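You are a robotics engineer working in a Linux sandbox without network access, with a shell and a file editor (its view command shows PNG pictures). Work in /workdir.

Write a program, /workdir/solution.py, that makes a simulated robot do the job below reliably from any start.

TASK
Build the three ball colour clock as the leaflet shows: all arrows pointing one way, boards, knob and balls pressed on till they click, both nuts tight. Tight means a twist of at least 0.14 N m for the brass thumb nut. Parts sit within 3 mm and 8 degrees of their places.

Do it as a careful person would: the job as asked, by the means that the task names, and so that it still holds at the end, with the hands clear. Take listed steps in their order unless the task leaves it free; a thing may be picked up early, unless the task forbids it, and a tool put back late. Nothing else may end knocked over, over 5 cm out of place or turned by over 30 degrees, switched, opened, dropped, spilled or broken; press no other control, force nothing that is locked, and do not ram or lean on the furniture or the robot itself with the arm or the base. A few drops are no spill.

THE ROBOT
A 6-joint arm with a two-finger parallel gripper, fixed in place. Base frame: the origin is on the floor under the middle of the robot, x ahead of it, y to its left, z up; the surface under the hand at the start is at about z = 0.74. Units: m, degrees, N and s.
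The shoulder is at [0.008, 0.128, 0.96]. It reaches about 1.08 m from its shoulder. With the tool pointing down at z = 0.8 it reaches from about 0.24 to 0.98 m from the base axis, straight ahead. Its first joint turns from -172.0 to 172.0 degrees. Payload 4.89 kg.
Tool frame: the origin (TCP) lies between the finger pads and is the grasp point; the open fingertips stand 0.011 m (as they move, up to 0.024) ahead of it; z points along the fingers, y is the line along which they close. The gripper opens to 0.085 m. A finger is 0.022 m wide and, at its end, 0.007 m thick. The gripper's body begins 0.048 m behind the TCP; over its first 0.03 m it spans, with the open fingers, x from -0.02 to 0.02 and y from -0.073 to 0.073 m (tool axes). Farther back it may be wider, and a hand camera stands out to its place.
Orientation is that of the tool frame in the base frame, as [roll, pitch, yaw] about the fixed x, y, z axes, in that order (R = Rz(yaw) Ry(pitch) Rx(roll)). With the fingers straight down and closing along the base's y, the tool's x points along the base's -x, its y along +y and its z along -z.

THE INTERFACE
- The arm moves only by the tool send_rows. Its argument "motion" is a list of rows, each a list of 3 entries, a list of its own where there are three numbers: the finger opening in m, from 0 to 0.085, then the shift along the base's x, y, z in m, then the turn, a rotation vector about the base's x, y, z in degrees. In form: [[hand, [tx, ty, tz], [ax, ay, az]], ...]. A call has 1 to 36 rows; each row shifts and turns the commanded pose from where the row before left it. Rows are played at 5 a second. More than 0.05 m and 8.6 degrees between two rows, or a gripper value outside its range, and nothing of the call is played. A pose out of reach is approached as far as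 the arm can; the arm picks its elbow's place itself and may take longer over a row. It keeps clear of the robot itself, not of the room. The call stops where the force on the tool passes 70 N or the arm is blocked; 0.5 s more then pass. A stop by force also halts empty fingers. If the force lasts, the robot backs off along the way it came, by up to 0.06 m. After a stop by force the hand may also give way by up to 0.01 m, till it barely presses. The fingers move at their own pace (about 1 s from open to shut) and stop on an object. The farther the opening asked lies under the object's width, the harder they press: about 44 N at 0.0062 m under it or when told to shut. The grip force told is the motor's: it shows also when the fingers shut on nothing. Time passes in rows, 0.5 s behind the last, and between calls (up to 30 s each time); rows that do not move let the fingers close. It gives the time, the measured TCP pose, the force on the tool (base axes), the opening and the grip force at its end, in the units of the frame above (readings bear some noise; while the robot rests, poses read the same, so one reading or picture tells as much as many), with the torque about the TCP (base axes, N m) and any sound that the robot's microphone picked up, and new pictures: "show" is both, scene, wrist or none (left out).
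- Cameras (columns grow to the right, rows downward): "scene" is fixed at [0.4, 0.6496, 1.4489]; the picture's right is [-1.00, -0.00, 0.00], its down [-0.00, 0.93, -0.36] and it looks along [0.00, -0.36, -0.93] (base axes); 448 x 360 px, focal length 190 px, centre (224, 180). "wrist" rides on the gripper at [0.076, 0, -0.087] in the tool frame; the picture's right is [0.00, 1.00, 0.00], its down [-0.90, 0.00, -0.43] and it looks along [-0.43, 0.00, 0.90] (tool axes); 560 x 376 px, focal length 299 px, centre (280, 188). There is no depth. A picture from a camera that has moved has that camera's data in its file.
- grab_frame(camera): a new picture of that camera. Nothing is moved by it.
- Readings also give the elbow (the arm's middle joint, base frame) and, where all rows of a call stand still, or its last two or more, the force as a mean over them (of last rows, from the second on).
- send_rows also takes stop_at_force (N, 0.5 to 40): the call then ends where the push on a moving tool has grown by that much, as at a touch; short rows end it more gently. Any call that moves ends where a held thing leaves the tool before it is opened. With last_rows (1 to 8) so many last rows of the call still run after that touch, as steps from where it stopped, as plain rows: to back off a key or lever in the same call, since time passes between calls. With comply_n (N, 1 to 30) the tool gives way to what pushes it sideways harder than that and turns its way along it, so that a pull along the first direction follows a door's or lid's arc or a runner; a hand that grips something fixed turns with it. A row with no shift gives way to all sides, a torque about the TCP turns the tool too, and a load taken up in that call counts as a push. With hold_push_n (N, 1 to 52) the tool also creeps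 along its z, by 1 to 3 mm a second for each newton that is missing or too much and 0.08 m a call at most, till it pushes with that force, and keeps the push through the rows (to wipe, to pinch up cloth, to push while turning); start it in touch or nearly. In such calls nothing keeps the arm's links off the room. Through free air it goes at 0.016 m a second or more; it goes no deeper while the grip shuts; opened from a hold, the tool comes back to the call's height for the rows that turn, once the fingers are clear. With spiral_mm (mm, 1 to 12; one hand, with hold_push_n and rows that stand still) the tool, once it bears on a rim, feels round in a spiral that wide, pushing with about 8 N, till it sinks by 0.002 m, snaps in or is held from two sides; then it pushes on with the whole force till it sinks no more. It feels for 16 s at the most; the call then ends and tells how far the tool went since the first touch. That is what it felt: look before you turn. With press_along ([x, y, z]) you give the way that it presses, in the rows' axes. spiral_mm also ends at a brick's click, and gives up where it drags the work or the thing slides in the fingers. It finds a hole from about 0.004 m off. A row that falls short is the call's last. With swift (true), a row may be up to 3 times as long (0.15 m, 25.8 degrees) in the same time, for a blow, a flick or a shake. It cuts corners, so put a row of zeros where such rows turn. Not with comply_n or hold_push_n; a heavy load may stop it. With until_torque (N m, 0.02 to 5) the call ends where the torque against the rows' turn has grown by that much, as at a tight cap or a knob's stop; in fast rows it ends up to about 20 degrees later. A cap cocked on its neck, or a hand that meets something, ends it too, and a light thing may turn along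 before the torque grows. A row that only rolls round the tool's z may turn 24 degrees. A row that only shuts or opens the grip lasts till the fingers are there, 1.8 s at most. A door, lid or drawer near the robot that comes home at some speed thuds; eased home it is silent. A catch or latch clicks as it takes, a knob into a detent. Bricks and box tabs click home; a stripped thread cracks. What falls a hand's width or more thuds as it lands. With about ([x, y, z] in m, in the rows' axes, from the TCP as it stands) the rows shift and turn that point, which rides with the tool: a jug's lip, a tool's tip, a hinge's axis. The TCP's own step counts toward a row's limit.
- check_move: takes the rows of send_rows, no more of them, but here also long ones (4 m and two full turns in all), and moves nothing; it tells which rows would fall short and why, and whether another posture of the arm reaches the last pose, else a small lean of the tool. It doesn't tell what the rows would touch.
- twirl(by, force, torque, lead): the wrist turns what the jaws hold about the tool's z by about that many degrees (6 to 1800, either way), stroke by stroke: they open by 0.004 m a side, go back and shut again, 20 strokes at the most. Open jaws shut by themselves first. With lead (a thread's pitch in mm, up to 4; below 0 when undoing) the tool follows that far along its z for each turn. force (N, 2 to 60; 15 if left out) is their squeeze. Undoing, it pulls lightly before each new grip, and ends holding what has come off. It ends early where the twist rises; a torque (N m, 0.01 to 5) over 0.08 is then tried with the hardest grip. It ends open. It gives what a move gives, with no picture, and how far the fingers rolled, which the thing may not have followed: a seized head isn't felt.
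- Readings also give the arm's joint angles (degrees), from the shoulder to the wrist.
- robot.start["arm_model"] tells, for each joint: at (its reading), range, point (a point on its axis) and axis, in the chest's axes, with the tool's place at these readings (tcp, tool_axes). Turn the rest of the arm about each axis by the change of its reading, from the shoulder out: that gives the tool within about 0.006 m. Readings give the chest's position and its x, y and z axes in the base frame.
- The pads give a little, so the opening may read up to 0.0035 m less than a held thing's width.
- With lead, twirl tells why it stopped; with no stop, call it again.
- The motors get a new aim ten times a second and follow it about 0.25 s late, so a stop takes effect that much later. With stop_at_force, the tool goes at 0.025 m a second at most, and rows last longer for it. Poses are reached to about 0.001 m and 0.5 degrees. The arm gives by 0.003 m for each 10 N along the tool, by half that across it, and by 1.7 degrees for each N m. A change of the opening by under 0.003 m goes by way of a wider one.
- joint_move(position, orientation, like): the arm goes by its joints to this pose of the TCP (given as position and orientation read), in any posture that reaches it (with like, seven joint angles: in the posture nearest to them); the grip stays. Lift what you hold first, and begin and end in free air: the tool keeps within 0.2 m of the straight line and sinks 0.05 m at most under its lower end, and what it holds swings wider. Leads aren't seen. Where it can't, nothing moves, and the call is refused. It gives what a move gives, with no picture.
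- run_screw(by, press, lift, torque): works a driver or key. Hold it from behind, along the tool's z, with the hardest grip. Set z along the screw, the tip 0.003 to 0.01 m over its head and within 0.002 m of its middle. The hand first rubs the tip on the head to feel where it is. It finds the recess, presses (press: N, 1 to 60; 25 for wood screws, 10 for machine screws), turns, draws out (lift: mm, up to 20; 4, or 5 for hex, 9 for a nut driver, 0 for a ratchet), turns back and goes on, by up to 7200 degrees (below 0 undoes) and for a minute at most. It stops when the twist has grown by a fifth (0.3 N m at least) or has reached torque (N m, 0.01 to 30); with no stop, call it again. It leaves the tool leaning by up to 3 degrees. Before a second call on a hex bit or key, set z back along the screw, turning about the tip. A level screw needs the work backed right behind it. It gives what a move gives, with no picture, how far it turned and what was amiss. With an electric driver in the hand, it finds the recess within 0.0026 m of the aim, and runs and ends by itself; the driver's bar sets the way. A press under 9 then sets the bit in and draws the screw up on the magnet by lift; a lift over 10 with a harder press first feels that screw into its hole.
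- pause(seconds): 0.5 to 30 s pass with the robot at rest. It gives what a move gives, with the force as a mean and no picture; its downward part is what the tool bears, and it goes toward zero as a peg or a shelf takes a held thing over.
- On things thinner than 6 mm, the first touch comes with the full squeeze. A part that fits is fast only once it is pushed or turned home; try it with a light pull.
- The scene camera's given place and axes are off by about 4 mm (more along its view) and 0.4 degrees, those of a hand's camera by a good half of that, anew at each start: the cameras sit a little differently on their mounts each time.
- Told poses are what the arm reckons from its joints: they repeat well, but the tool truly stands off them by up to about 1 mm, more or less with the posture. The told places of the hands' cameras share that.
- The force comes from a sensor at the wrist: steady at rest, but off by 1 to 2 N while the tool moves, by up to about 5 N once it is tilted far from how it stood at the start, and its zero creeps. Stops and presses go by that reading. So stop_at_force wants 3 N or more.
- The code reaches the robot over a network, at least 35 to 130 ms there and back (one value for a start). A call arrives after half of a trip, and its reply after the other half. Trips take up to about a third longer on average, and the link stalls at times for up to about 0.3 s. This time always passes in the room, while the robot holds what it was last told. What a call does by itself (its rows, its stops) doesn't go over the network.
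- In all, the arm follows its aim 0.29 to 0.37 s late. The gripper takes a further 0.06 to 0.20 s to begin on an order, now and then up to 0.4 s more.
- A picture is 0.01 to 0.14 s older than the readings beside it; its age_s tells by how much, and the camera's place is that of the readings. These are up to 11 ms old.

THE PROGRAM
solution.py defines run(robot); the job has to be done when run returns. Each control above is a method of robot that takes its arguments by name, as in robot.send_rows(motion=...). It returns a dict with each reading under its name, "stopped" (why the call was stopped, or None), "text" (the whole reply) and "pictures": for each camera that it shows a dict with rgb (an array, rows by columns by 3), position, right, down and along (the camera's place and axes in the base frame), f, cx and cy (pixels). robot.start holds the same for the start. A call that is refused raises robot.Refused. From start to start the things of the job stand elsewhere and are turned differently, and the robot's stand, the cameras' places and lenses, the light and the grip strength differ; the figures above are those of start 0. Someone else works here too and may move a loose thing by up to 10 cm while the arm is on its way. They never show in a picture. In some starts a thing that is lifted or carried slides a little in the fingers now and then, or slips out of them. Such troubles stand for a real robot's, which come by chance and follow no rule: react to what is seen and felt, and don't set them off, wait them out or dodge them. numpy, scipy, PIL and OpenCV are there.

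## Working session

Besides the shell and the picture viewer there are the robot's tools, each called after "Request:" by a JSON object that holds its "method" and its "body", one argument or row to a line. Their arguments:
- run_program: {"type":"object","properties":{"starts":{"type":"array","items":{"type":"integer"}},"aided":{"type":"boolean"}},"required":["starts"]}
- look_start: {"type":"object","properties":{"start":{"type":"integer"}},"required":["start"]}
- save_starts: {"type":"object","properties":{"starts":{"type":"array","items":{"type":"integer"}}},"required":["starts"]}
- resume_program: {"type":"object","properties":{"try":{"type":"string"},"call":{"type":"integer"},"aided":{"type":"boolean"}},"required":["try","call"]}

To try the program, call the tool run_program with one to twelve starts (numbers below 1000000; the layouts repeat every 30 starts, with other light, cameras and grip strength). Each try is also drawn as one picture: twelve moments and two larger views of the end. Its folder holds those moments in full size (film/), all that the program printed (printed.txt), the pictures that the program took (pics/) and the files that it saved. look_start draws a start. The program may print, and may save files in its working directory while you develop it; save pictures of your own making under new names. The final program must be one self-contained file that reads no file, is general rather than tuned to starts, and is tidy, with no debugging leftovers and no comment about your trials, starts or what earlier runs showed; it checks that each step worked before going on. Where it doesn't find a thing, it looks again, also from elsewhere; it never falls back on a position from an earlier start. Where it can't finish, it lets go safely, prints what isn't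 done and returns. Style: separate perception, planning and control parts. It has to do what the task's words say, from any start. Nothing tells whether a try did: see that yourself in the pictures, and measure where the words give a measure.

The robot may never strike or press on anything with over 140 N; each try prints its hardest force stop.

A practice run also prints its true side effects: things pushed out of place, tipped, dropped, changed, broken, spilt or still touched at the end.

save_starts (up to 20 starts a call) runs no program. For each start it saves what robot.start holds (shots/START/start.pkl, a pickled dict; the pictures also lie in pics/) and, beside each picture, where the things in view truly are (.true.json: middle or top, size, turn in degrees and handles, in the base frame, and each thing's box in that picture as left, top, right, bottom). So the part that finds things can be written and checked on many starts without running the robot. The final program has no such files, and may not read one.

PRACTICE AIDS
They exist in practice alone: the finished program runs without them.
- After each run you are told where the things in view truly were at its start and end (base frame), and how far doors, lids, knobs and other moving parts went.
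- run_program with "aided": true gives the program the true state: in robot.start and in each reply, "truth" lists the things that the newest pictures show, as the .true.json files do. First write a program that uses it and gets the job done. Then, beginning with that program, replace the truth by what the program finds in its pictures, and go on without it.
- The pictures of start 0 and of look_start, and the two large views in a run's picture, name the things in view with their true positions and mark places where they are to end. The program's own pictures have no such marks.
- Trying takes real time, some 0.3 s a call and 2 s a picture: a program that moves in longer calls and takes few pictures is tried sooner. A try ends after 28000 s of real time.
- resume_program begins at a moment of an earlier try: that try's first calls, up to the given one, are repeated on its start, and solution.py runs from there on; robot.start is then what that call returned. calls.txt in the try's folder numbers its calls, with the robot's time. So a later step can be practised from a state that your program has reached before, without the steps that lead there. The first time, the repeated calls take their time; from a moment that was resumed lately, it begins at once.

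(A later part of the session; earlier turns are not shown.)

```bash
cd /workdir; cat src/e_fit.py src/f_find.py
```

```text
class Fit:
    """A pose that has been fitted to pictures, and how well the pictures bear it out."""

    def __init__(self, pose, edges):
        self.pose, self.edges = pose, edges
        self.count = sum(len(e.uv) for e in edges)
        met = [np.minimum(1, 2 * e.strength) * np.exp(-0.5 * (e.offset / 0.8) ** 2) for e in edges]
        self.shares = [float(m.mean()) if len(m) else 0.0 for m in met]
        self.support = float(np.concatenate(met).sum() / max(self.count, 1))


def nudged(pose, step):
    """The pose moved by a step of millimetres and degrees."""
    return Pose(turn(step[3:]) @ pose.R, pose.p + step[:3] * MM)


def departure(pose, home):
    return np.concatenate([(pose.p - home.p) / MM, turn_vector(pose.R @ home.R.T)])


def rates(pull, lever):
    """How errors change with a step, from how they change as their points move."""
    return np.hstack([pull * MM, np.cross(lever, pull) * np.pi / 180])


def fit(shape, pose, views, doubt, reaches=(4, 2.5, 1.5), axes=None, home=None, others=()):
    """Moves a shape till its edges lie on those of the pictures.

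    doubt tells how far (3 times mm, 3 times degrees, along the given axes) the pose may be from home.
    """
    home = home or pose
    frame = np.kron(np.eye(2), np.eye(3) if axes is None else axes)
    belief = frame @ np.diag(1.0 / np.square(doubt)) @ frame.T
    for reach in reaches:
        edges = [Edges(view, shape, pose, others).search(reach) for view in views]
        for _ in range(3):
            H, g = belief.copy(), belief @ departure(pose, home)
            for e in edges:
                if len(e.uv):
                    error, pull, world = e.misfit(pose)
                    J, weight = rates(pull, world - pose.p), 0.5 * e.strength / (1 + (error / (0.3 * reach)) ** 2)
                    H, g = H + J.T @ (J * weight[:, None]), g + J.T @ (weight * error)
            pose = nudged(pose, -np.linalg.solve(H, g))
    return Fit(pose, [Edges(view, shape, pose, others).search(1.5) for view in views])


def calibrate(shape, pose, views, mount):
    """Fits the camera's mount together with a thing that it has seen from several sides."""
    belief = np.diag(1.0 / np.square([50, 50, 20, 3, 3, 20, 3, 3, 3, 0.3, 0.3, 0.3]))
    home = pose
    for reach in (9, 6, 4, 2.5, 1.5, 1.5):
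        edges = [Edges(view, shape, pose).search(reach) for view in views]
        for _ in range(3):
            H, g = belief.copy(), belief @ np.concatenate([departure(pose, home), departure(mount, Pose())])
            for e in edges:
                if len(e.uv):
                    error, pull, world = e.misfit(pose)
                    axes = e.view.told.R
                    J = np.hstack([rates(pull, world - pose.p), -rates(pull @ axes, (world - e.view.eye) @ axes)])
                    weight = 0.1 * e.strength / (1 + (error / (0.4 * reach)) ** 2)
                    H, g = H + J.T @ (J * weight[:, None]), g + J.T @ (weight * error)
            step = -np.linalg.solve(H, g)
            pose, mount = nudged(pose, step[:6]), nudged(mount, step[6:])
            for view in views:
                view.mount(mount)
    return Fit(pose, [Edges(view, shape, pose).search(1.5) for view in views]), mount


# ======================================================================== perception: finding things

class Chart:
    """A picture laid flat: what a view shows of a level rectangle about a pose, x to the right and y down the rows."""

    def __init__(self, view, frame, size, step):
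        self.frame, self.step = frame, step
        self.half = (np.round(np.asarray(size) / step) - 1) / 2
        grid = np.stack(np.meshgrid(*(np.arange(2 * h + 1) for h in self.half)), -1)
        points = self.point(grid)
        self.pixels = view.pixel(points)
        self.rgb = view.sample(self.pixels)
        self.seen = view.shows(points, 1)

    def point(self, uv):
        xy = (np.asarray(uv, float) - self.half) * self.step
        return self.frame(np.concatenate([xy, np.zeros_like(xy[..., :1])], -1))


def warmth(rgb):
    """High on wood, low on what is grey or white."""
    return (rgb[..., 0] - rgb[..., 2]) / (rgb.sum(-1) + 20)


def lightness(rgb):
    return np.log(rgb.sum(-1) + 20)


def find_outline(charts, feature, contrast, length, width, yaws=range(0, 180, 3)):
    """The level rectangle over whose edges a feature rises most, going outward, with a score of 1 at the most.

    Of a rectangle with no width only the edge on its -y side counts.
    """
    chart, found = charts[0], []
    maps = [np.where(c.seen, feature(c.rgb), np.nan).astype(np.float32) for c in charts]
    n, m = int(round(length / chart.step / 2)), int(round(width / chart.step / 2))
    for yaw in yaws:
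        spin = cv2.getRotationMatrix2D(tuple(chart.half), float(yaw), 1.0)
        spun = np.array([cv2.warpAffine(f, spin, f.shape[::-1], borderValue=float("nan")) for f in maps])
        score = np.zeros(spun.shape[1:], np.float32)
        for axis, half, offset in ((0, n, m), (1, m, n))[:2 if m else 1]:
            rise = np.clip((np.roll(spun, -2, axis + 1) - np.roll(spun, 2, axis + 1)) / contrast, -1, 1)
            rise = np.nansum(rise, 0) / np.maximum(np.isfinite(rise).sum(0), 1)
            along = ndimage.uniform_filter1d(rise, 2 * half + 1, 1 - axis, mode="constant") * half
            score += ndimage.shift(along, np.eye(2)[axis] * -offset, order=0) if m else 0
            score -= ndimage.shift(along, np.eye(2)[axis] * offset, order=0)
        v, u = np.unravel_index(score.argmax(), score.shape)
        found.append((score[v, u] / (2 * (n + m) if m else n), yaw, cv2.invertAffineTransform(spin) @ [u, v, 1]))
    score, yaw, uv = max(found, key=lambda f: f[0])
    return float(score), flat_pose(chart.point(uv), chart.frame.yaw + yaw)


def find_mat(views):
    """The mat's pose, or None."""
    charts = [Chart(view, flat_pose([0.45, 0.2, TABLE_HEIGHT + MAT_TOP]), (1.8, 1.8), 0.006) for view in views]
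    score, pose = find_outline(charts, warmth, 0.1, 0.64, 0.28)
    if pose.R[:, 1] @ pose.p < 0:
        pose = pose @ flat_pose([0, 0, 0], 180)
    found = fit(SHAPES["mat"], pose.shifted(-MAT_TOP * Z), views, [10, 10, 0.1, 0.02, 0.02, 2], (6, 4, 2, 1.5))
    return found.pose if score > 0.6 else None


def find_leaflet(views, mat):
    """The pose of the leaflet's page, or None: its foot is a pale line on the wood behind the mat."""
    charts = [Chart(view, mat @ flat_pose([0, 0.27, 0]), (0.9, 0.26), 0.004) for view in views]
    score, foot = find_outline(charts, warmth, 0.06, 0.42, 0.0, range(-24, 25, 2))
    page = foot @ Pose(turn(LEAFLET_LEAN * X))
    found = fit(SHAPES["page"], page, views, [30, 10, 1, 1, 0.3, 3], (12, 8, 4, 2), axes=foot.R)
    return found.pose if score > 0.5 else None


def find_base(views, mat):
    """The base's pose, or None: it is a white plate, and its sockets tell which way round it lies."""
    charts = [Chart(view, mat @ flat_pose([0, 0.03, 0.018]), (0.8, 0.56), 0.002) for view in views]
    plate = find_outline(charts, lambda rgb: -lightness(rgb), 0.4, 0.209, 0.116)[1].shifted(-0.01 * Z)
    found = max((fit(SHAPES["base"], plate @ flat_pose([0, 0, 0], yaw), views, [8, 8, 1, 0.5, 0.5, 3], (6, 4, 2, 1.5))
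                 for yaw in (0, 180)), key=lambda f: f.support)
    return found.pose if found.support > 0.35 else None


def silhouette(view, things, floor):
    """The pixels that these things cover."""
    mask = np.zeros(view.rgb.shape[:2], np.uint8)
    for thing in things:
        for solid in thing.shape.solids:
            points = thing.pose(solid.skin(0.012))
            points[:, 2] = np.maximum(points[:, 2], floor)
            points = points[view.camera.local(points)[:, 2] > 0.02]
            if len(points) > 2:
                cv2.fillConvexPoly(mask, cv2.convexHull(np.round(view.pixel(points)).astype(np.int32)), 1)
    return mask > 0


def grown(mask, pixels):
    return cv2.dilate(mask.astype(np.uint8), np.ones((2 * pixels + 1,) * 2, np.uint8)) > 0


def oddness(rgb, behind, grain=0.11):
    """Over 1 where a pixel is neither its background nor a shadow on it."""
    change = np.log(rgb + 12) - np.log(behind + 12)
    lighter = change.mean(-1)
    tint = np.linalg.norm(change - lighter[..., None], axis=-1)
    return np.maximum(tint / (grain + 0.15 * np.maximum(-lighter, 0)), np.maximum(lighter / 0.2, -lighter / 0.6))


class Backdrop:
    """What a view would show of the bare mat and table, and which of its pixels stand out from that."""

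    def __init__(self, view, bench):
        self.view = view
        uv = np.stack(np.meshgrid(*(np.arange(n) for n in view.size)), -1)
        top, low = (np.abs(bench.mat.local(view.at_height(uv, bench.table + z)) - [0, y, 0])
                    for z, y in ((MAT_TOP, 0), (0, 0.15)))
        mat = (top[..., :2] < [0.32, 0.14]).all(-1)
        table = (low[..., :2] < [0.57, 0.343]).all(-1) & ~mat
        known = [bench.fittings()] + bench.clock()
        known += [] if bench.leaflet is None else [Thing("leaflet", bench.leaflet)]
        fingers = cv2.resize(view.fingers, tuple(view.size), interpolation=cv2.INTER_NEAREST) < 1
        self.bare = (mat | table) & ~grown(silhouette(view, known, bench.table), 2) & ~grown(fingers, 4)
        slab = silhouette(view, [Thing("slab", bench.mat)], bench.table)
        seam = grown(slab, 3) & grown(~mat, 3)
        shades = np.log(cv2.GaussianBlur(view.smooth, (0, 0), 0.8) + 12)
        self.sharp = np.linalg.norm(np.gradient(shades, axis=(0, 1)), axis=(0, 3)) > 0.07
        layers = [self._smooth(mask & self.bare & ~seam, colour) for mask, colour in ((mat, GREY), (table, WOOD))]
        self.behind = np.where(mat[..., None], *layers)
        self.light = self.behind / np.where(mat[..., None], GREY, WOOD).astype(np.float32)
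        self.evened = view.smooth / self.light
        odd = oddness(view.smooth, self.behind, np.where(mat, 0.075, 0.11))
        odd[seam] = np.min([oddness(view.smooth[seam], (s * layers[0][seam] + (1 - s) * layers[1][seam]) * shade)
                            for s in (0, 0.5, 1) for shade in (1, 0.45)], 0)
        self.odd = cv2.morphologyEx(((odd > 1) & self.bare).astype(np.uint8), cv2.MORPH_OPEN, np.ones((3, 3))) > 0
        self.odd = cv2.morphologyEx(self.odd.astype(np.uint8), cv2.MORPH_CLOSE, np.ones((5, 5))) > 0

    def _smooth(self, mask, nominal):
        """The colour of one surface all over the picture, with the things on it left out."""
        rgb, mask = self.view.smooth[::4, ::4], mask[::4, ::4]
        typical = np.median(rgb[mask], 0) if mask.sum() > 30 else np.array(nominal, np.float32) * rgb.mean() / 130
        colour = np.broadcast_to(typical, rgb.shape)
        busy = grown(self.sharp, 4)[::4, ::4] | (oddness(rgb, typical * rgb.sum(-1, keepdims=True) / typical.sum()) > 1.5)
        for sigmas in ((14,), (14, 7), (7, 4), (4,)):
            weight = (mask & ~busy).astype(np.float32)[..., None]
            for sigma in sigmas:
                blurred, trust = cv2.GaussianBlur(np.dstack([rgb * weight, weight]), (0, 0), sigma), 0.5 / sigma ** 2
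                colour = (blurred[..., :3] + trust * colour) / (blurred[..., 3:] + trust)
            busy = grown(mask & (oddness(rgb, colour) > 0.9), 1)
        return cv2.resize(colour.astype(np.float32), tuple(self.view.size))

    def spots(self, things, floor):
        """The patches that stand out and are none of these things: their middles, areas (m2) and pixels."""
        left = self.odd & ~grown(silhouette(self.view, things, floor), 3)
        labels, count = ndimage.label(cv2.morphologyEx(left.astype(np.uint8), cv2.MORPH_OPEN, np.ones((4, 4))))
        found = []
        for i in range(1, count + 1):
            pixels = np.argwhere(labels == i)[:, ::-1]
            middle = self.view.at_height(pixels.mean(0), floor + 0.013)
            depth = self.view.camera.local(middle)[2]
            area = len(pixels) * (depth / self.view.f) ** 2 * depth / np.linalg.norm(middle - self.view.eye)
            if area > 70e-6 and self.sharp[labels == i].sum() > 1.5 * np.sqrt(len(pixels)):
                found.append((middle, area, pixels))
        return sorted(found, key=lambda f: -f[1])


def lying(kind, R, point, floor):
    """A part turned by R, with its middle over a point and its lowest corner at this height."""
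    shape = SHAPES[kind]
    pose = Pose(R, point - R @ shape.middle)
    return pose.shifted((floor - pose(shape.skin)[:, 2].min()) * Z)


def stances(kind, point, bench, upset):
    """The ways in which a part may lie at a point: upright, on the level or on the mat's edge; or else upset."""
    floor = bench.ground(point)
    yaws = [turn(Z * yaw) for yaw in range(0, 360, 8 if kind == "blue" else 12 if kind in BOARDS else 15)]
    turns = yaws if kind in BOARDS else [np.eye(3)]
    if upset:
        sideways = [yaw @ turn(roll * X) for yaw in yaws for roll in ((90, 270) if kind in BOARDS else (90,))]
        turns = (sideways + [R @ turn(180 * X) for R in turns] * (kind != "spacer")) * (kind != "ball")
    poses = [lying(kind, R, point, floor) for R in turns]
    place = bench.mat.local(point)[:2]
    for axis in np.flatnonzero(np.abs(np.abs(place) - [0.32, 0.14]) < 0.5 * SHAPES[kind].size[0] + 0.01):
        hinge = np.cross(Z, bench.mat.R[:, axis] * np.sign(place[axis]))
        leans = () if upset or kind == "ball" else (10,) if kind == "blue" else (17, 34) if kind in BOARDS else (20, 45)
        poses += [lying(kind, turn(hinge * lean) @ R, point, bench.table) for R in turns for lean in leans]
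        if floor > bench.table and kind not in BOARDS:
            poses += [lying(kind, R, point, bench.table) for R in turns]
    return poses


def painted(view, shape, pose):
    """A small picture of a shape: its pixels, which of them it covers, and their colours."""
    corners = view.pixel(pose(shape.skin))
    uv = np.stack(np.meshgrid(*(np.arange(a - 1, b + 2) for a, b in
                                zip(np.floor(corners.min(0)), np.ceil(corners.max(0))))), -1)
    depth, colour = shape.cast(pose.local(view.eye), view.ray(uv.reshape(-1, 2)) @ pose.R)
    return uv, np.isfinite(depth).reshape(uv.shape[:2]), colour.reshape(*uv.shape[:2], 3)


def sweep(shape, pose, views, slack):
    """Slides a shape level by up to slack, to where the pictures' edges run as its own; gives a score and the pose."""
    middle, score, count = pose(shape.middle), 0.0, 0
    step = max(1.4 * min(np.linalg.norm(view.eye - middle) / view.f for view in views), slack / 12)
    shifts = np.stack(np.meshgrid(*[spread(-slack, slack, step)] * 2, 0), -1).reshape(-1, 3)
    for view in views:
        edges = Edges(view, shape, pose)
        if len(edges.uv):
            some = slice(None, None, 1 + len(edges.uv) // 90)
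            moves = (view.pixel(middle + shifts) - view.pixel(middle)).astype(np.float32)
            (u, v), uv = edges.normal[some].T, edges.uv[some].astype(np.float32)
            grid = [uv[:, i] + moves[:, i, None] for i in (0, 1)]
            grain = [cv2.remap(term, *grid, cv2.INTER_LINEAR) for term in view.grain]
            score, count = score + grain[0] @ (u * u - v * v) + grain[1] @ (2 * u * v), count + len(u)
    return (score.max() / count, pose.shifted(shifts[score.argmax()])) if count else (0.0, pose)


def kinship(seen, drawn):
    """Whether pixels have these colours on the whole, from 0 to 1; glare may have washed them out."""
    tints = [(c - c.mean(1, keepdims=True)).mean(0) / (c.mean() + 20) for c in (seen, drawn)]
    faded = np.clip(tints[0] @ tints[1] / (tints[1] @ tints[1] + 1e-3), 0.3 if seen.mean() < 130 else 0.0, 1.5)
    miss = np.linalg.norm(tints[0] - faded * tints[1]) / (0.15 + 0.15 * np.linalg.norm(tints[0]))
    return float(np.exp(-0.5 * miss ** 2) * np.clip(0.6 + faded, 0, 1) ** (np.linalg.norm(tints[1]) > 0.2))


def likeness(backdrop, thing):
    """How well a thing's colours and extent agree with a view, from 0 to 1."""
    view = backdrop.view
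    uv, covered, colour = painted(view, thing.shape, thing.pose)
    covered &= view.sample(uv, backdrop.bare.astype(np.float32)) > 0.5
    if covered.sum() < 20:
        return 0.5
    filled = view.sample(uv, backdrop.odd.astype(np.float32))[covered].mean()
    return kinship(view.sample(uv, backdrop.evened)[covered], colour[covered]) * (0.4 + 0.6 * filled)


def settle(kind, pose, views, bench, others=()):
    """Fits a loose part to the views, and lays it level unless they show it leaning."""
    shape, loose = SHAPES[kind], (1e-3 if kind == "ball" else 8)
    reaches = (9, 6, 4, 2) if kind in ("ball", "bar", "blue") else (4, 3, 2, 1.5)
    found = fit(shape, pose, views, [6, 6, 2.5, loose, loose, 10], reaches, others=others)
    axis = found.pose.R[:, np.abs(found.pose.R[2]).argmax()]
    up = Z * np.sign(axis[2])
    middle = found.pose(shape.middle)
    flat = lying(kind, turn_between(axis, up) @ found.pose.R, middle, bench.ground(middle))
    if angle(axis, up) < 16 and abs(flat(shape.middle)[2] - middle[2]) < 0.004:
        level_fit = fit(shape, flat, views, [3, 3, 0.2, 0.05, 0.05, 5], (2.5, 1.5), others=others)
        if level_fit.support > found.support - 0.03:
            return level_fit
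    return found


def judge(kind, pose, backdrops, bench):
    """A part fitted from this first guess, with its merit from 0 to 1."""
    near = [t for t in bench.clock() if t.shape.distance(t.pose.local([pose.p]))[0] < 0.045]
    found = settle(kind, pose, [b.view for b in backdrops], bench, near)
    thing = Thing(kind, found.pose)
    thing.merit = found.support * np.sqrt(np.mean([likeness(b, thing) for b in backdrops])) * (found.count > 15)
    return thing


def recognise(spot, backdrops, bench, kinds, enough, tumbled=ROUND):
    """The part that best explains a spot in the first of these views; or None. Tumbled kinds may lie upset."""
    point, _, pixels = spot
    first, views = backdrops[0], [b.view for b in backdrops]
    colours = first.evened[pixels[:, 1], pixels[:, 0]]
    extent = np.ptp(first.view.at_height(pixels, point[2]), axis=0).max()
    chances = {}
    for kind in kinds:
        _, covered, colour = painted(first.view, SHAPES[kind], lying(kind, np.eye(3), point, bench.table))
        share, kin = covered.sum() / len(pixels), kinship(colours, colour[covered])
        if share < 0.5 or share < 5 and kin > 0.02:
            chances[kind] = (kin + 0.05) * min(share, 1 / share)
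    kinds = sorted(chances, key=chances.get, reverse=True)
    best, best_rank = None, 0.0
    for kind, upset in [(kind, False) for kind in kinds] + [(kind, True) for kind in kinds if kind in tumbled]:
        slack = np.clip(abs(extent - SHAPES[kind].size[0]) / 2, 0.008, 0.03)
        matches = [sweep(SHAPES[kind], pose, views[:2], slack) for pose in stances(kind, point, bench, upset)]
        matches.sort(key=lambda m: -m[0] * usual(m[1]))
        for score, pose in matches[:3]:
            if score > 0.75 * matches[0][0] and likeness(first, Thing(kind, pose)) > 0.06:
                thing = judge(kind, pose, backdrops, bench)
                explained = grown(silhouette(first.view, [thing], 0), 2)[pixels[:, 1], pixels[:, 0]].mean()
                rank = thing.merit * min(1.0, explained + 0.1) * usual(thing.pose)
                best, best_rank = (thing, rank) if rank > best_rank else (best, best_rank)
        if best_rank > enough:
            break
    return best


def usual(pose):
    """Parts mostly stand upright: a weight in favour of that."""
    return 1.0 if pose.tilt < 3 else 0.92


def settle_bar(pose, views, bench):
    """Fits the bar from several rolls about its length, and lays it flat if it lies so."""
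    shape = SHAPES["bar"]
    rough = fit(shape, pose, views, [6, 6, 4, 8, 3, 3], (8, 5, 3), axes=pose.R).pose
    rolled = [rough.turned(turn(roll * rough.R[:, 0]), rough(0.003 * Z)) for roll in (0, -9, 9, -17, 17)]
    found = max((fit(shape, p, views, [3, 3, 2, 3, 2, 2], (3, 2, 1.5), axes=p.R) for p in rolled), key=lambda f: f.support)
    flat = lying("bar", turn(Z * found.pose.yaw), found.pose(shape.middle), bench.ground(found.pose.p))
    if found.pose.tilt < 2.5 and abs(flat.p[2] - found.pose.p[2]) < 0.002:
        found = fit(shape, flat, views, [3, 3, 0.03, 0.01, 0.01, 2], (2.5, 1.5))
    return Thing("bar", found.pose, merit=found.support * (found.count > 100))


def find_bar(backdrops, bench):
    """The bar, or None: it is a dark strip that may lie level or slope from a rail or the mat's edge."""
    views = [b.view for b in backdrops]
    charts = [Chart(view, bench.mat @ flat_pose([0, 0.06, 0.017]), (1.1, 0.52), 0.003) for view in views]
    for chart, backdrop in zip(charts, backdrops):
        chart.seen &= backdrop.view.sample(chart.pixels, backdrop.bare.astype(np.float32)) > 0.5
    strips = [find_outline(some, lightness, 0.35, 0.216, 0.038) for some in [charts] + [[c] for c in charts]]
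    fits = []
    for _, strip in sorted(strips, key=lambda s: -s[0])[:3]:
        for lift, slope in ((0.001, 0), (-0.012, 0), (-0.004, 5), (-0.004, -5)):
            pose = (strip @ Pose(turn(slope * Y))).shifted(lift * Z)
            fits.append(fit(SHAPES["bar"], pose, views, [8, 8, 5, 10, 4, 3], (8, 5, 3, 2, 1.5), axes=strip.R))
    found = settle_bar(max(fits, key=lambda f: f.support * (f.count > 100)).pose, views, bench)
    return found if found.merit > 0.4 else None


def find_parts(backdrops, bench, kinds, known=(), tumbled=ROUND, region=(0 * Z, np.inf)):
    """The loose parts in these views, other than those known; the region is a middle and a radius."""
    found = []
    for backdrop in backdrops:
        tried = []
        while True:
            spots = [spot for spot in backdrop.spots([*known, *found], bench.table)
                     if gap(spot[0], region[0]) < region[1] and all(gap(spot[0], p) > 0.006 for p in tried)]
            if not spots:
                break
            point = spots[0][0]
            tried.append(point)
            others = sorted((b for b in backdrops if b is not backdrop and b.view.shows(point, 12)),
                            key=lambda b: np.linalg.norm(b.view.eye - point))
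            thing = recognise(spots[0], [backdrop] + others[:2], bench, kinds, 0.56, tumbled)
            if thing and thing.merit > 0.3 and all(t.shape.distance(t.pose.local([thing.middle]))[0] > 0.004
                                                   for t in [*known, *found]):
                found.append(thing)
    return found


def examine(backdrops, bench, guess, known=(), tumbled=ROUND):
    """The part that lies where one was thought to be, recognised afresh in each of these close views."""
    if guess.kind == "bar":
        bar = settle_bar(guess.pose, [b.view for b in backdrops], bench)
        return bar if bar.merit > 0.55 else max(bar, find_bar(backdrops, bench) or bar, key=lambda t: t.merit)
    found = [judge(guess.kind, guess.pose, backdrops, bench)]
    for backdrop in backdrops:
        aim = backdrop.view.pixel(guess.middle)
        spots = [s for s in backdrop.spots(known, bench.table) if np.linalg.norm(s[2] - aim, axis=1).min() < 12]
        if spots and max(t.merit for t in found) < 0.62:
            in_turn = [backdrop] + [b for b in backdrops if b is not backdrop]
            found += filter(None, [recognise(spots[0], in_turn, bench, SMALL, 0.66, tumbled)])
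    best = max(found, key=lambda t: t.merit * usual(t.pose) * t.shape.size[0] ** 0.25)
    if best.kind in BOARDS:
        reverse = judge(best.kind, best.pose @ flat_pose([0, 0, 0], 180), backdrops, bench)
        best, worse = sorted((best, reverse), key=lambda t: -t.merit)
        best.merit = min(best.merit, 0.42 + 2 * (best.merit - worse.merit))
    return best


def is_there(backdrops, bench, thing):
    """Whether a part is still where it was, as far as these views can tell."""
    seeing = [b for b in backdrops if b.view.shows(thing.middle, 15)]
    return not seeing or judge(thing.kind, thing.pose, seeing, bench).merit > 0.28


def find_hole(views, centre):
    """The direction of a ball's hole, a dark disc, from its centre; None if no view shows it."""
    radius, best, found = SHAPES["ball"].solids[0].radius, 0.2, None
    holes = unit(Block(0, 0, 30, 30, -15, 15).skin(0.0008))
    u = unit(np.cross(holes, [0.31, 0.83, 0.07]))[:, None]
    a = np.radians(np.arange(0, 360, 30))[:, None]
    around = np.cos(a) * u + np.sin(a) * np.cross(holes[:, None], u)
    for view in views:
        toward = unit(view.eye - centre)
        near = holes @ toward > np.cos(np.radians(66))
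        rings = [holes[near, None] * np.cos(r) + around[near] * np.sin(r) for r in np.radians([6, 12, 20.5])]
        shade = [lightness(view.sample(view.pixel(centre + radius * ring_))) for ring_ in rings]
        rim = np.where(rings[2] @ toward > 0.3, shade[2] - shade[1], np.nan)
        contrast = np.minimum(np.nanpercentile(rim, 20, axis=1), np.median(shade[2], 1) - shade[0].mean(1))
        if contrast.max() > best:
            best, found = contrast.max(), holes[near][contrast.argmax()]
    return found


DIRECTIONS = unit(Block(0, 0, 30, 30, -15, 15).skin(0.003))


def with_hole(ball, before, views):
    """A ball turned as its hole lies, by these views and by what was known of it before."""
    R, unseen = (before.pose.R, before.unseen) if before.kind == "ball" else (np.eye(3), None)
    hole = find_hole(views, ball.pose.p)
    toward = np.array([unit(view.eye - ball.pose.p) for view in views])
    if hole is not None:
        R, unseen = turn_between(-Z, hole), None
    elif unseen is not None:
        unseen = unseen[(unseen @ R.T @ toward.T).max(1) < np.cos(np.radians(55))]
        if not len(unseen):
            R, unseen = np.eye(3), None
    elif (toward @ -R[:, 2]).max() > np.cos(np.radians(45)):
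        R = np.eye(3)
    return Thing("ball", Pose(R, ball.pose.p), merit=ball.merit, unseen=unseen)


def find_held(view, held):
    """How a part really sits in the fingers, which centre it but may let it slide; with the picture's support."""
    fits, spin = [], 1e-3 if held.kind == "ball" else 1
    slides = [(0, 0, 0), (0, 4, 0), (0, -3, 0), (4, 0, 0), (-4, 0, 0), (0, 8, 0)]
    for x, z, roll in slides + [(0, 2, roll) for roll in (-10, 10, -22, 22) if held.kind != "ball"]:
        pose = held.pose.turned(turn(roll * Y), held.middle).shifted(np.array([x, 0, z]) * MM)
        found = fit(held.shape, view.tool @ pose, [view], [1.5, 0.4, 0.8, spin, 3 * spin, 1.5 * spin], (5, 3, 2, 1.5),
                    axes=view.tool.R)
        fits.append((found.support - (0.12 if roll else 0.06 if x or z else 0.0), found))
        if fits[0][0] > 0.55:
            break
    best = max(fits, key=lambda f: f[0])[1]
    return view.tool.inverse() @ best.pose, best.support


def find_seated(views, bench, thing, entry):
    """Fits a part that should be on its seat, but may stand as high over it as where it enters."""
    loose, fits = 1e-3 if thing.kind == "ball" else 3, []
    for height in np.arange(0, entry + 0.002, 0.004):
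        fits.append(fit(thing.shape, thing.pose.shifted(height * Z), views, [3, 3, 3, loose, loose, 4],
                        (6, 4, 2.5, 1.5), others=bench.clock()))
        if fits[0].support > 0.6:
            break
    best = max(fits, key=lambda f: f.support + 0.06 * (f is fits[0]))
    return Thing(thing.kind, best.pose, merit=best.support)


def track_base(views, bench, doubt, others=()):
    """Fits the base, with the parts on it, to new views."""
    whole = Group([Thing("base", Pose())] + bench.fitted)
    reaches = (4, 2.5, 1.5) if doubt < 2 else (12, 8, 4, 2.5, 1.5)
    return fit(whole, bench.base, views, [doubt, doubt, 0.1 * doubt, 0.05 * doubt, 0.05 * doubt, doubt / 2], reaches,
               others=others)
```

```bash
cd /workdir; cat src/g_bench.py src/h_kin.py src/i_grasp.py
```

```text
# ======================================================================== planning: the bench and the room round the hand

class Thing:
    """Something on the bench or in the hand. The merit tells how well the pictures bear it out.

    A ball's hole is taken to lie at its -z; if it doesn't, unseen holds the directions where it may still be.
    """

    def __init__(self, kind, pose, shape=None, merit=1.0, unseen=None):
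        self.kind, self.pose, self.shape, self.merit = kind, pose, shape or SHAPES[kind], merit
        self.unseen = unseen

    def at(self, pose):
        return Thing(self.kind, pose, self.shape, self.merit, self.unseen)

    @property
    def middle(self):
        return self.pose(self.shape.middle)


def misplacement(thing, wanted):
    """How far a part is to the side of where it is wanted, how far over it, and by how much it is turned."""
    turned = angle(thing.pose.R[:, 2], wanted.pose.R[:, 2]) if thing.kind in ROUND else thing.pose.apart(wanted.pose)[1]
    return gap(thing.middle, wanted.middle), thing.middle[2] - wanted.middle[2], turned * (thing.kind != "ball")


class Bench:
    """What is known of the bench. The mat's axes: x along it, y away from the robot, the origin on the table."""

    def __init__(self, mat):
        self.mat, self.leaflet, self.base = mat, None, None
        self.fitted, self.loose = [], []

    @property
    def table(self):
        return self.mat.p[2]

    def ground(self, point):
        on_mat = SLAB.distance(self.mat.local(point) * [1, 1, 0] + MM * Z) < 0
        return self.table + MAT_TOP * on_mat

    def clock(self):
        """The base and the parts on it."""
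        if self.base is None:
            return []
        return [Thing("base", self.base)] + [Thing(part.kind, self.base @ part.pose) for part in self.fitted]

    def host(self, step):
        return next(thing for thing in self.clock() if thing.kind == step.host)

    def seat(self, step):
        return self.host(step).pose @ step.seat

    def missing(self, kind):
        """How many parts of a kind are still to go on."""
        return sum(step.kind == kind for step in LEAFLET[len(self.fitted):])

    def small_kinds(self):
        return [kind for kind in SMALL if self.missing(kind)]

    def suspects(self, kind):
        """The loose things that may be of this kind: those taken for it, then those of which there are too many."""
        kinds = [thing.kind for thing in self.loose]
        spare = [t for t in self.loose if t.kind != kind and kinds.count(t.kind) > self.missing(t.kind)]
        own = [t for t in self.loose if t.kind == kind]
        return sorted(own, key=lambda t: -t.merit) + sorted(spare, key=lambda t: t.merit)

    def fittings(self):
        """The rails and pegs on the mat."""
        return Thing("fittings", self.mat)

    def fixtures(self):
        behind = Thing("back", self.mat) if self.leaflet is None else Thing("leaflet", self.leaflet)
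        return [Thing("mat", self.mat), Thing("wall", self.mat), behind]

    def things(self):
        return self.fixtures() + self.clock() + self.loose

    def near(self, point, radius):
        return [t for t in self.things() if t.shape.distance(t.pose.local([point]), 0.0)[0] < radius]

    def distance(self, points, things):
        found = points[..., 2] - self.table
        for thing in things:
            found = np.minimum(found, thing.shape.distance(thing.pose.local(points)))
        return found


@functools.lru_cache(64)
def hand_balls(opening):
    """The hand as balls in the tool's axes: their middles and radii."""
    half, tip = opening / 2, fingertip(opening)
    rows = [(0.0, 7.0, 11.0), (5.0, 7.5, 11.0), (10.0, 8.0, 11.0), (15.0, 12.0, 11.0), (22.0, 14.0, 11.0),
            (30.0, 14.0, 11.0)]
    balls = [(x * MM, side * (half + y * MM), tip - back * MM, 0.0) for back, thick, wide in rows for side in (-1, 1)
             for x in np.linspace(-wide, wide, 6) for y in (0.0, thick)]
    for side, x in itertools.product((-1, 1), (-0.006, 0.006)):
        balls += [(x, side * (half + 0.011), tip - 0.045, 0.011), (x, side * (half / 2 + 0.036), tip - 0.060, 0.014),
                  (x, side * (half / 2 + 0.036), tip - 0.080, 0.015)]
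    balls += [(0, y, -0.068, 0.021) for y in (-0.02, 0, 0.02)] + [(0, 0, z, 0.043) for z in (-0.11, -0.15, -0.19)]
    balls += [(0.082, y, -0.099, 0.024) for y in (-0.025, 0, 0.025)]
    return np.array(balls)[:, :3], np.array(balls)[:, 3]


def stacked(poses, points):
    """The same points at many poses."""
    return points @ np.array([pose.R.T for pose in poses]) + np.array([pose.p for pose in poses])[:, None]


# ======================================================================== planning: the arm's reach and its ways

HAND_DOWN = np.diag([-1.0, 1.0, -1.0])
HEADROOM = 0.054


def hand(yaw, pitch=0.0):
    """The hand's axes. Its camera looks toward yaw; the fingers lean that way by pitch."""
    return turn(Z * yaw) @ turn(-Y * pitch) @ HAND_DOWN


def hand_parts(R):
    """Splits the hand's axes into a yaw and a lean (a level rotation vector) that follows it."""
    lean = turn_between(-Z, R[:, 2])
    return heading(-(lean.T @ R)[:, 0]), turn_vector(lean)


class Reach:
    """The arm's links, taken from the robot's own model, and its joint angles for a pose of the tool."""

    def __init__(self, start):
        model = start["arm_model"]
        points, chest = np.array(model["point"]), np.array(start["chest position"])
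        self.pivot = chest + points[0]
        out = level(model["at"][0])
        side = np.cross(Z, out)
        shoulder, elbow, wrist, neck = ([(points[i] - points[0]) @ out, points[i][2]] for i in (1, 3, 4, 5))
        self.upper = np.linalg.norm(np.subtract(elbow, shoulder))
        self.fore = np.linalg.norm(np.subtract(wrist, elbow))
        tcp, along = np.array(model["tcp"]), np.array(model["tool_axes"])[:, 2]
        self.offset = (points[5] - points[0]) @ side
        self.tool = (tcp - points[5]) @ along
        self.knuckle = np.linalg.norm(tcp - self.tool * along - points[5] - ((tcp - points[5]) @ side) * side) \
            + np.linalg.norm(np.subtract(neck, wrist))
        self.ranges = np.delete(np.array(model["range"]), 2, 0)

    def solve(self, pose):
        """The six joint angles, the length left before the arm is straight, and the two wrist points."""
        centre = pose.p - self.tool * pose.R[:, 2] - self.pivot
        swing = heading(centre) - np.degrees(np.arcsin(min(1.0, self.offset / max(np.hypot(*centre[:2]), 1e-6))))
        out, side = level(swing), level(swing + 90)
        link = unit(np.cross(pose.R[:, 2], side))
        wrist = centre - self.knuckle * link
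        span = np.hypot(wrist @ out, wrist[2])
        bend = np.arccos(np.clip((span ** 2 - self.upper ** 2 - self.fore ** 2) / (2 * self.upper * self.fore), -1, 1))
        raised = np.arctan2(wrist @ out, wrist[2]) - np.arctan2(self.fore * np.sin(bend),
                                                                self.upper + self.fore * np.cos(bend))
        nod = np.degrees(raised + bend - np.arctan2(link @ out, link[2])) + 90
        roll = np.degrees(np.arctan2(pose.R[:, 1] @ link, -pose.R[:, 0] @ link))
        joints = np.array([swing, np.degrees(raised), np.degrees(bend), nod, angle(pose.R[:, 2], side), roll])
        return joints, self.upper + self.fore - span, self.pivot + np.array([centre, wrist - self.offset * side])

    def allows(self, pose, spare=0.012):
        joints, slack, _ = self.solve(pose)
        inside = (joints > self.ranges[:, 0] + 3) & (joints < self.ranges[:, 1] - 3)
        return bool(inside.all() and slack > spare and 25 < joints[4] < 155 and joints[2] < 150)

    def path(self, start, end, step=0.02, swing=8.0):
        """Poses from start to end: straight, eased at the ends, the hand turning the way its last joint allows."""
        (yaw0, lean0), (yaw1, lean1) = hand_parts(start.R), hand_parts(end.R)
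        first, last = self.solve(start)[0], self.solve(end)[0]
        rough = (last[0] - last[5]) - (first[0] - first[5])
        sweep = rough + wrap(yaw1 - yaw0 - rough)
        n = int(np.ceil(max(np.linalg.norm(end.p - start.p) / step,
                            (abs(sweep) + np.linalg.norm(lean1 - lean0)) / swing, 1)))
        return [Pose(turn(lean0 + s * (lean1 - lean0)) @ hand(yaw0 + s * sweep), start.p + s * (end.p - start.p))
                for s in np.concatenate([[0], (np.arange(n) + 0.5) / n, [1]])]


class Ways:
    """Finds poses and ways that the arm reaches with room to spare."""

    def __init__(self, bench, reach):
        self.bench, self.reach = bench, reach

    def room(self, poses, opening, things=None):
        """The least distance between the hand and the things on the bench at these poses."""
        middles, radii = hand_balls(round(opening, 4))
        things = self.bench.things() if things is None else things
        return (self.bench.distance(stacked(poses, middles), things) - radii).min()

    def height(self, pose, opening, load=None):
        """How far the hand, and the thing that it holds, are over the table."""
        middles, radii = hand_balls(round(opening, 4))
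        lowest = (pose(middles)[:, 2] - radii).min()
        if load is not None:
            lowest = min(lowest, pose(load.pose(load.shape.skin))[:, 2].min())
        return lowest - self.bench.table

    def reaches(self, pose, spare=0.012):
        """Whether the arm gets there, with its wrist clear of the wall and the leaflet."""
        wrist = self.reach.solve(pose)[2]
        return self.reach.allows(pose, spare) and self.bench.distance(wrist, self.bench.fixtures()).min() > 0.066

    def free(self, poses, opening, load, margin):
        """Whether the hand, and the thing that it holds, keep that far from all else at these poses."""
        if self.room(poses, opening) < margin:
            return False
        if load is None:
            return True
        return self.bench.distance(stacked(poses, load.pose(load.shape.skin)), self.bench.things()).min() > margin

    def hop(self, start, end, opening, load):
        """The corners of the lowest way up, across and down."""
        lowest = min(start.p[2], end.p[2])
        if gap(start.p, end.p) > 0.02 or start.apart(end)[1] > 10:
            short = [pose.p[2] + HEADROOM - self.height(pose, opening, load) for pose in (start, end)]
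            lowest = max(lowest, *short)
        for z in np.arange(lowest, 1.12, 0.01):
            corners = [start] + [pose.shifted(max(0.0, z - pose.p[2]) * Z) for pose in (start, end)] + [end]
            across = self.reach.path(*corners[1:3])
            if self.free(across, opening, load, 0.009):
                return corners[1:] if all(self.reaches(pose, 0.003) for pose in across) else None
        return None

    def route(self, start, end, opening, load=None):
        """The corners of a way from start to end, by a place over the mat if need be; None if there is none."""
        direct = self.hop(start, end, opening, load)
        if direct:
            return direct
        for z, y, pose in itertools.product((0.87, 0.95, 1.04), (-0.03, -0.12, 0.05), (start, end)):
            via = Pose(hand(hand_parts(pose.R)[0]), self.bench.mat([0, y, z - self.bench.table]))
            first = self.hop(start, via, opening, load)
            second = first and self.hop(via, end, opening, load)
            if second:
                return first + second
        return None

    def viewpoints(self, point, distance, now, opening, earlier=(), slant=20.0):
        """Poses from which the hand's camera sees a point well, and from another side than these earlier eyes."""
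        found = []
        facing = hand_parts(now.R)[0]
        for yaw, pitch, longer in itertools.product(range(0, 360, 30), (-30, -15, 0, 15, 25), (1.0, 1.25, 1.6)):
            R = hand(self.bench.mat.yaw + yaw, pitch)
            pose = Pose(R, point - R @ LENS(unit([0, -0.17, 1]) * distance * longer))
            back = pose(LENS.p) - point
            alike = sum(max(0.0, 45 - angle(back, eye - point)) for eye in earlier)
            cost = abs(angle(back, Z) - slant) / 20 + 4 * (longer - 1) + alike / 8
            found.append((cost + abs(wrap(self.bench.mat.yaw + yaw - facing)) / 180, pose))
        for _, pose in sorted(found, key=lambda f: f[0]):
            sight = point + np.linspace(0.25, 1, 12)[:, None] * (pose(LENS.p) - point)
            if self.reaches(pose) and self.room([pose], opening) > 0.02 and self.height(pose, opening) > HEADROOM \
                    and self.bench.distance(sight, self.bench.fixtures()).min() > 0.005:
                yield pose


# ======================================================================== planning: grasps and places

PITCHES = (0, -8, 8, -16, 16, -25, 25, -35, 35, -45, -55, -65)
OFFSETS = {"ball": (0,), "peg": (0,), "bar": (0, -12, 12), "blue": (0, -6, 6, -14, 14, -24, 24)}
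LOWEST_TIP = {"bar": -0.003, "peg": 0.0014, "knob": 0.0035, "spacer": 0.004, "nut": 0.0035}
MOST_LEAN = {"bar": 13, "nut": 3}
MOST_OFFSET = {"bar": 0.013, "blue": 0.007, "nut": 0.0}
NUT_TURN, MOST_ROLL = 200, 150


class Grasp:
    """A way to take a part: the tool's pose, the part's width between the pads, and how awkward it is."""

    def __init__(self, thing, tool, width, pitch, offset, cost):
        self.tool, self.width, self.pitch, self.offset, self.cost = tool, width, pitch, offset, cost
        self.held = thing.at(tool.inverse() @ thing.pose)
        self.opening, self.direct = width, False


def backward(tool):
    """The way out from a grasp: between straight up and back along the fingers, and square to the closing line."""
    way = Z - tool.R[:, 2]
    return unit(way - (way @ tool.R[:, 1]) * tool.R[:, 1])


def grip_axes(thing):
    """The axes in which the fingers can take a part: they close along y, and z is its uppermost side."""
    R, axis = thing.pose.R, thing.pose.R[:, 2]
    if thing.kind in BOARDS + ("bar", "peg"):
        top = np.abs(R[2]).argmax()
        up = R[:, top] * np.sign(R[2, top])
        lines = [sign * R[:, i] for i in (0, 1) if i != top and thing.shape.size[i] < WIDE for sign in (-1, 1)]
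    elif thing.kind == "ball" or abs(axis[2]) > 0.55:
        up = Z if thing.kind == "ball" else axis * np.sign(axis[2])
        lines = [turn(up * a) @ level(heading(axis) + 90) for a in range(0, 360, 15)]
    else:
        up = unit(Z - axis[2] * axis)
        lines = [turn(up * a) @ axis for a in range(0, 360, 90)]
    return [Pose(np.column_stack([np.cross(line, up), line, up]), thing.middle) for line in lines]


def pad_contact(thing, axes):
    """In these axes: a part's width, the height of its foot, and the points of it that a pad can touch."""
    skin = axes.local(thing.pose(thing.shape.skin))
    low, high = np.maximum(skin.min(0), -0.04), np.minimum(skin.max(0), 0.04)
    plane = np.stack(np.meshgrid(spread(low[0], high[0], MM), high[1] + 0.003, spread(low[2], high[2], MM / 2)), -1)
    plane = plane.reshape(-1, 3)
    away = thing.shape.distance(thing.pose.local(axes(plane)))
    return 2 * (high[1] + 0.003 - away.min()), low[2], plane[away < away.min() + 0.15 * MM] * [1, 0, 1]


def grasps(thing, handle=None):
    """All the ways to take a part, or a handle on it, if nothing else were there; the handiest first."""
    found, handle = [], handle or thing
    offsets = OFFSETS.get(handle.kind, (0, -3, 3, -6, 6, -9, 9))
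    spare = LOWEST_TIP.get(handle.kind, 0.002) if handle.pose.tilt < 60 else 0.0016
    for axes in grip_axes(handle):
        width, foot, contact = pad_contact(handle, axes)
        centre, lowest, options = contact.mean(0), foot + spare, []
        for pitch in PITCHES:
            R, sin = hand(0, pitch), abs(np.sin(np.radians(pitch)))
            tip = centre + R[:, 2] * min(0.009, (lowest - centre[2]) * R[2, 2] + 0.006 * sin)
            tip[2] = max(tip[2], lowest + 0.011 * sin)
            for offset, higher in itertools.product(offsets, (0, 1.5, 3, 4.5, 6)):
                place = tip + np.array([offset, 0, higher]) * MM
                on_pad = (contact - place) @ R
                covered = ((np.abs(on_pad[:, 0]) < 0.0095) & (on_pad[:, 2] < -0.001)).sum()
                options.append((covered, pitch, offset * MM, higher, Pose(R, place - R[:, 2] * fingertip(width))))
        most = max(option[0] for option in options)
        for covered, pitch, offset, higher, tool in options:
            if covered >= most * (0.95 if thing.kind == "ball" else 0.3):
                tool = axes @ tool
                cost = (3 * (1 - covered / most) + 0.1 * higher + 5 * abs(offset) / min(0.05, thing.shape.size[0])
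                        + angle(tool.R[:, 2], -Z) / 40 + abs(tool.R[2, 1]) + abs(pitch) / 40)
                found.append(Grasp(thing, tool, width, pitch, offset, cost))
    return sorted(found, key=lambda grasp: grasp.cost)


def disorder(thing):
    """How far a part still has to be turned over, in degrees; for a ball with a lost hole, to bring that in sight."""
    if thing.unseen is not None:
        return float(np.degrees(np.arccos(np.clip(thing.unseen @ thing.pose.R[2], -1, 1))).mean())
    return min(thing.pose.tilt, 180 - thing.pose.tilt) if thing.kind == "spacer" else thing.pose.tilt


def upright_in(held, more=0.0):
    """Whether a held part can be brought upright with the fingers leaning no more than its seat allows."""
    lean = angle(held.pose.R[:, 2], -Z)
    lean = min(lean, 180 - lean) if held.kind == "spacer" else lean
    return lean < MOST_LEAN.get(held.kind, 27) + more and held.unseen is None


class Planner:
    """Chooses how to take a part, and how to hold the hand where it is seated or put down."""

    def __init__(self, ways):
        self.ways, self.bench, self.reach = ways, ways.bench, ways.reach

    def plan(self, thing, step, now):
        """A grasp that serves for the step, if there is one; else one for putting the part down in a better way."""
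        options, around, spots = grasps(thing), self.bench.near(thing.middle, 0.3), self.free_spots(thing)
        for direct, limit in ((True, 6.0 if step else 0.0), (False, 30.0)):
            best = None
            if thing.kind == "bar" and not direct:
                options = grasps(thing, Thing("peg", thing.pose))
            for grasp in itertools.takewhile(lambda g: g.cost < limit, options):
                if direct and (abs(grasp.offset) > MOST_OFFSET.get(thing.kind, 0.0035) or not upright_in(grasp.held)):
                    continue
                cost = grasp.cost + abs(wrap(hand_parts(grasp.tool.R)[0] - hand_parts(now.R)[0])) / 600
                cost += self.squeeze_in(grasp, thing, around, limit - cost)
                if cost < limit:
                    after = (self.seating(grasp.held, grasp.width, step) if direct
                             else self.parking(grasp.held, grasp.width, grasp.pitch, spots, limit - cost))
                    if after and cost + after[0] < limit:
                        best, limit, grasp.direct = grasp, cost + after[0], direct
            if best:
                return best
        return None

    def squeeze_in(self, grasp, thing, around, budget):
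        """Sets how wide the fingers come to a grasp; gives how awkward that is, inf if there is no room."""
        tool = grasp.tool
        if budget <= 0 or not self.ways.reaches(tool, 0.004):
            return np.inf
        others = [t for t in around if t is not thing]
        if self.ways.room([tool], grasp.width, others) < MM or not self.can_rise(tool):
            return np.inf
        sideways = [level(heading(tool.R[:, 1]) + a) for a in range(0, 360, 90)]
        for margin, slop, cost in ((0.006, 0.003, 0.0), (0.004, 0.002, 0.4), (0.003, 0.001, 1.2), (0.002, 0.0, 2.5)):
            grasp.opening = min(WIDE, grasp.width + 2 * margin)
            way_in = [tool.shifted(d * backward(tool)) for d in (0, 0.006, 0.015, 0.03, 0.05)]
            astray = [tool.shifted(slop * way) for way in sideways]
            if cost < budget and self.ways.room(astray, grasp.opening, others) > MM \
                    and self.ways.room(way_in, grasp.opening, around) > MM:
                return cost
        return np.inf

    def can_rise(self, tool):
        return self.ways.reaches(tool.shifted(0.065 * Z), 0.004)

    def can_release(self, tool, width, things, margin=0.8 * MM):
        return (self.ways.reaches(tool, 0.004) and self.can_rise(tool)
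                and min(self.ways.room([tool], width + more, things) for more in (0, 0.008)) > margin)

    def seating(self, held, width, step, margin=0.8 * MM):
        """How awkward it is to seat a held part, and its best turn in the seat; None if it can't be done so."""
        seat = self.bench.seat(step)
        spins = (0,) if held.kind in BOARDS else (0, 180) if held.kind == "bar" else range(0, 360, 15)
        if not upright_in(held, 4):
            return None
        over, found = Pose().turned(turn(180 * X * (held.pose.R[2, 2] > 0)), held.shape.middle), []
        for spin in spins:
            stance = flat_pose([0, 0, 0], spin) @ over
            tool = seat @ stance @ held.pose.inverse()
            cost = angle(tool.R[:, 2], -Z) / 25 + 2 * gap(tool(LENS.p), self.bench.base.p) + 4 * abs(tool.R[2, 1])
            found.append((cost, stance, tool))
        around = self.bench.near(seat.p, 0.3)
        for cost, stance, tool in sorted(found, key=lambda f: f[0]):
            if self.can_release(tool, width, around, margin) and (held.kind != "nut" or self.can_screw(tool)):
                return cost, stance
        return None

    def can_screw(self, tool):
        return self.reach.solve(tool)[0][5] < MOST_ROLL - NUT_TURN

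    def free_spots(self, thing):
        """Places on the mat with room to put a part down and take it again, each with how awkward it is."""
        grid = np.stack(np.meshgrid(np.arange(-0.27, 0.28, 0.015), np.arange(-0.11, 0.11, 0.015), MAT_TOP), -1)
        grid = grid.reshape(-1, 3)
        others = [t for t in self.bench.things() if t is not thing and t.kind != "mat"] + [self.bench.fittings()]
        points = self.bench.mat(grid)
        clear = np.min([t.shape.distance(t.pose.local(points)) for t in others], 0) - thing.shape.size[0] / 2
        inset = ([0.32, 0.14] - np.abs(grid[:, :2])).min(1) - min(0.04, thing.shape.size[0] / 2)
        cost = (np.maximum(0.05 - clear, 0) + np.maximum(0.035 - inset, 0)) * 40 + np.linalg.norm(points[:, :2], axis=1)
        spots = []
        for i in np.argsort(cost):
            if (clear[i] > 0.004 or thing.kind == "bar") and all(gap(points[i], p) > 0.04 for _, p in spots):
                spots.append((cost[i] - cost.min(), points[i]))
        return spots[:40 if thing.kind == "bar" else 10]

    def parking(self, held, width, pitch, spots, budget=np.inf):
        """How awkward it is to put a held part down on the mat, turned as near upright as may be, and the tool's
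        pose there; None if there is no room."""
        found, away = [], self.bench.mat.R[:, 1]
        for leaning in PITCHES:
            pose = Pose(hand(0, leaning))
            if held.kind != "ball" and (leaning - pitch) % 90:
                continue
            if self.ways.height(pose, width) < (pose @ held.pose)(held.shape.skin)[:, 2].min() - self.bench.table + MM:
                continue
            left = disorder(held.at(pose @ held.pose))
            for yaw in range(0, 360, 30):
                R = hand(self.bench.mat.yaw + yaw, leaning)
                foot_toward_robot = (1 + R @ held.pose.R[:, 2] @ away) / 2 * (left > 20 and held.unseen is None)
                found += [(left / 8 + abs(leaning) / 50 + foot_toward_robot + cost, R, point) for cost, point in spots]
        for cost, R, point in sorted(found, key=lambda f: f[0]):
            if cost >= budget:
                break
            part = lying(held.kind, R @ held.pose.R, point, point[2])
            tool = Pose(R, part.p - R @ held.pose.p)
            if self.ways.reaches(tool, 0.03):
                around = self.bench.near(point, 0.3)
                beside = [t for t in around if t.kind != "mat"] + [self.bench.fittings()]
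                if self.bench.distance(part(held.shape.skin), beside).min() > 0.004 \
                        and self.can_release(tool, width, around):
                    return cost, tool
        return None
```

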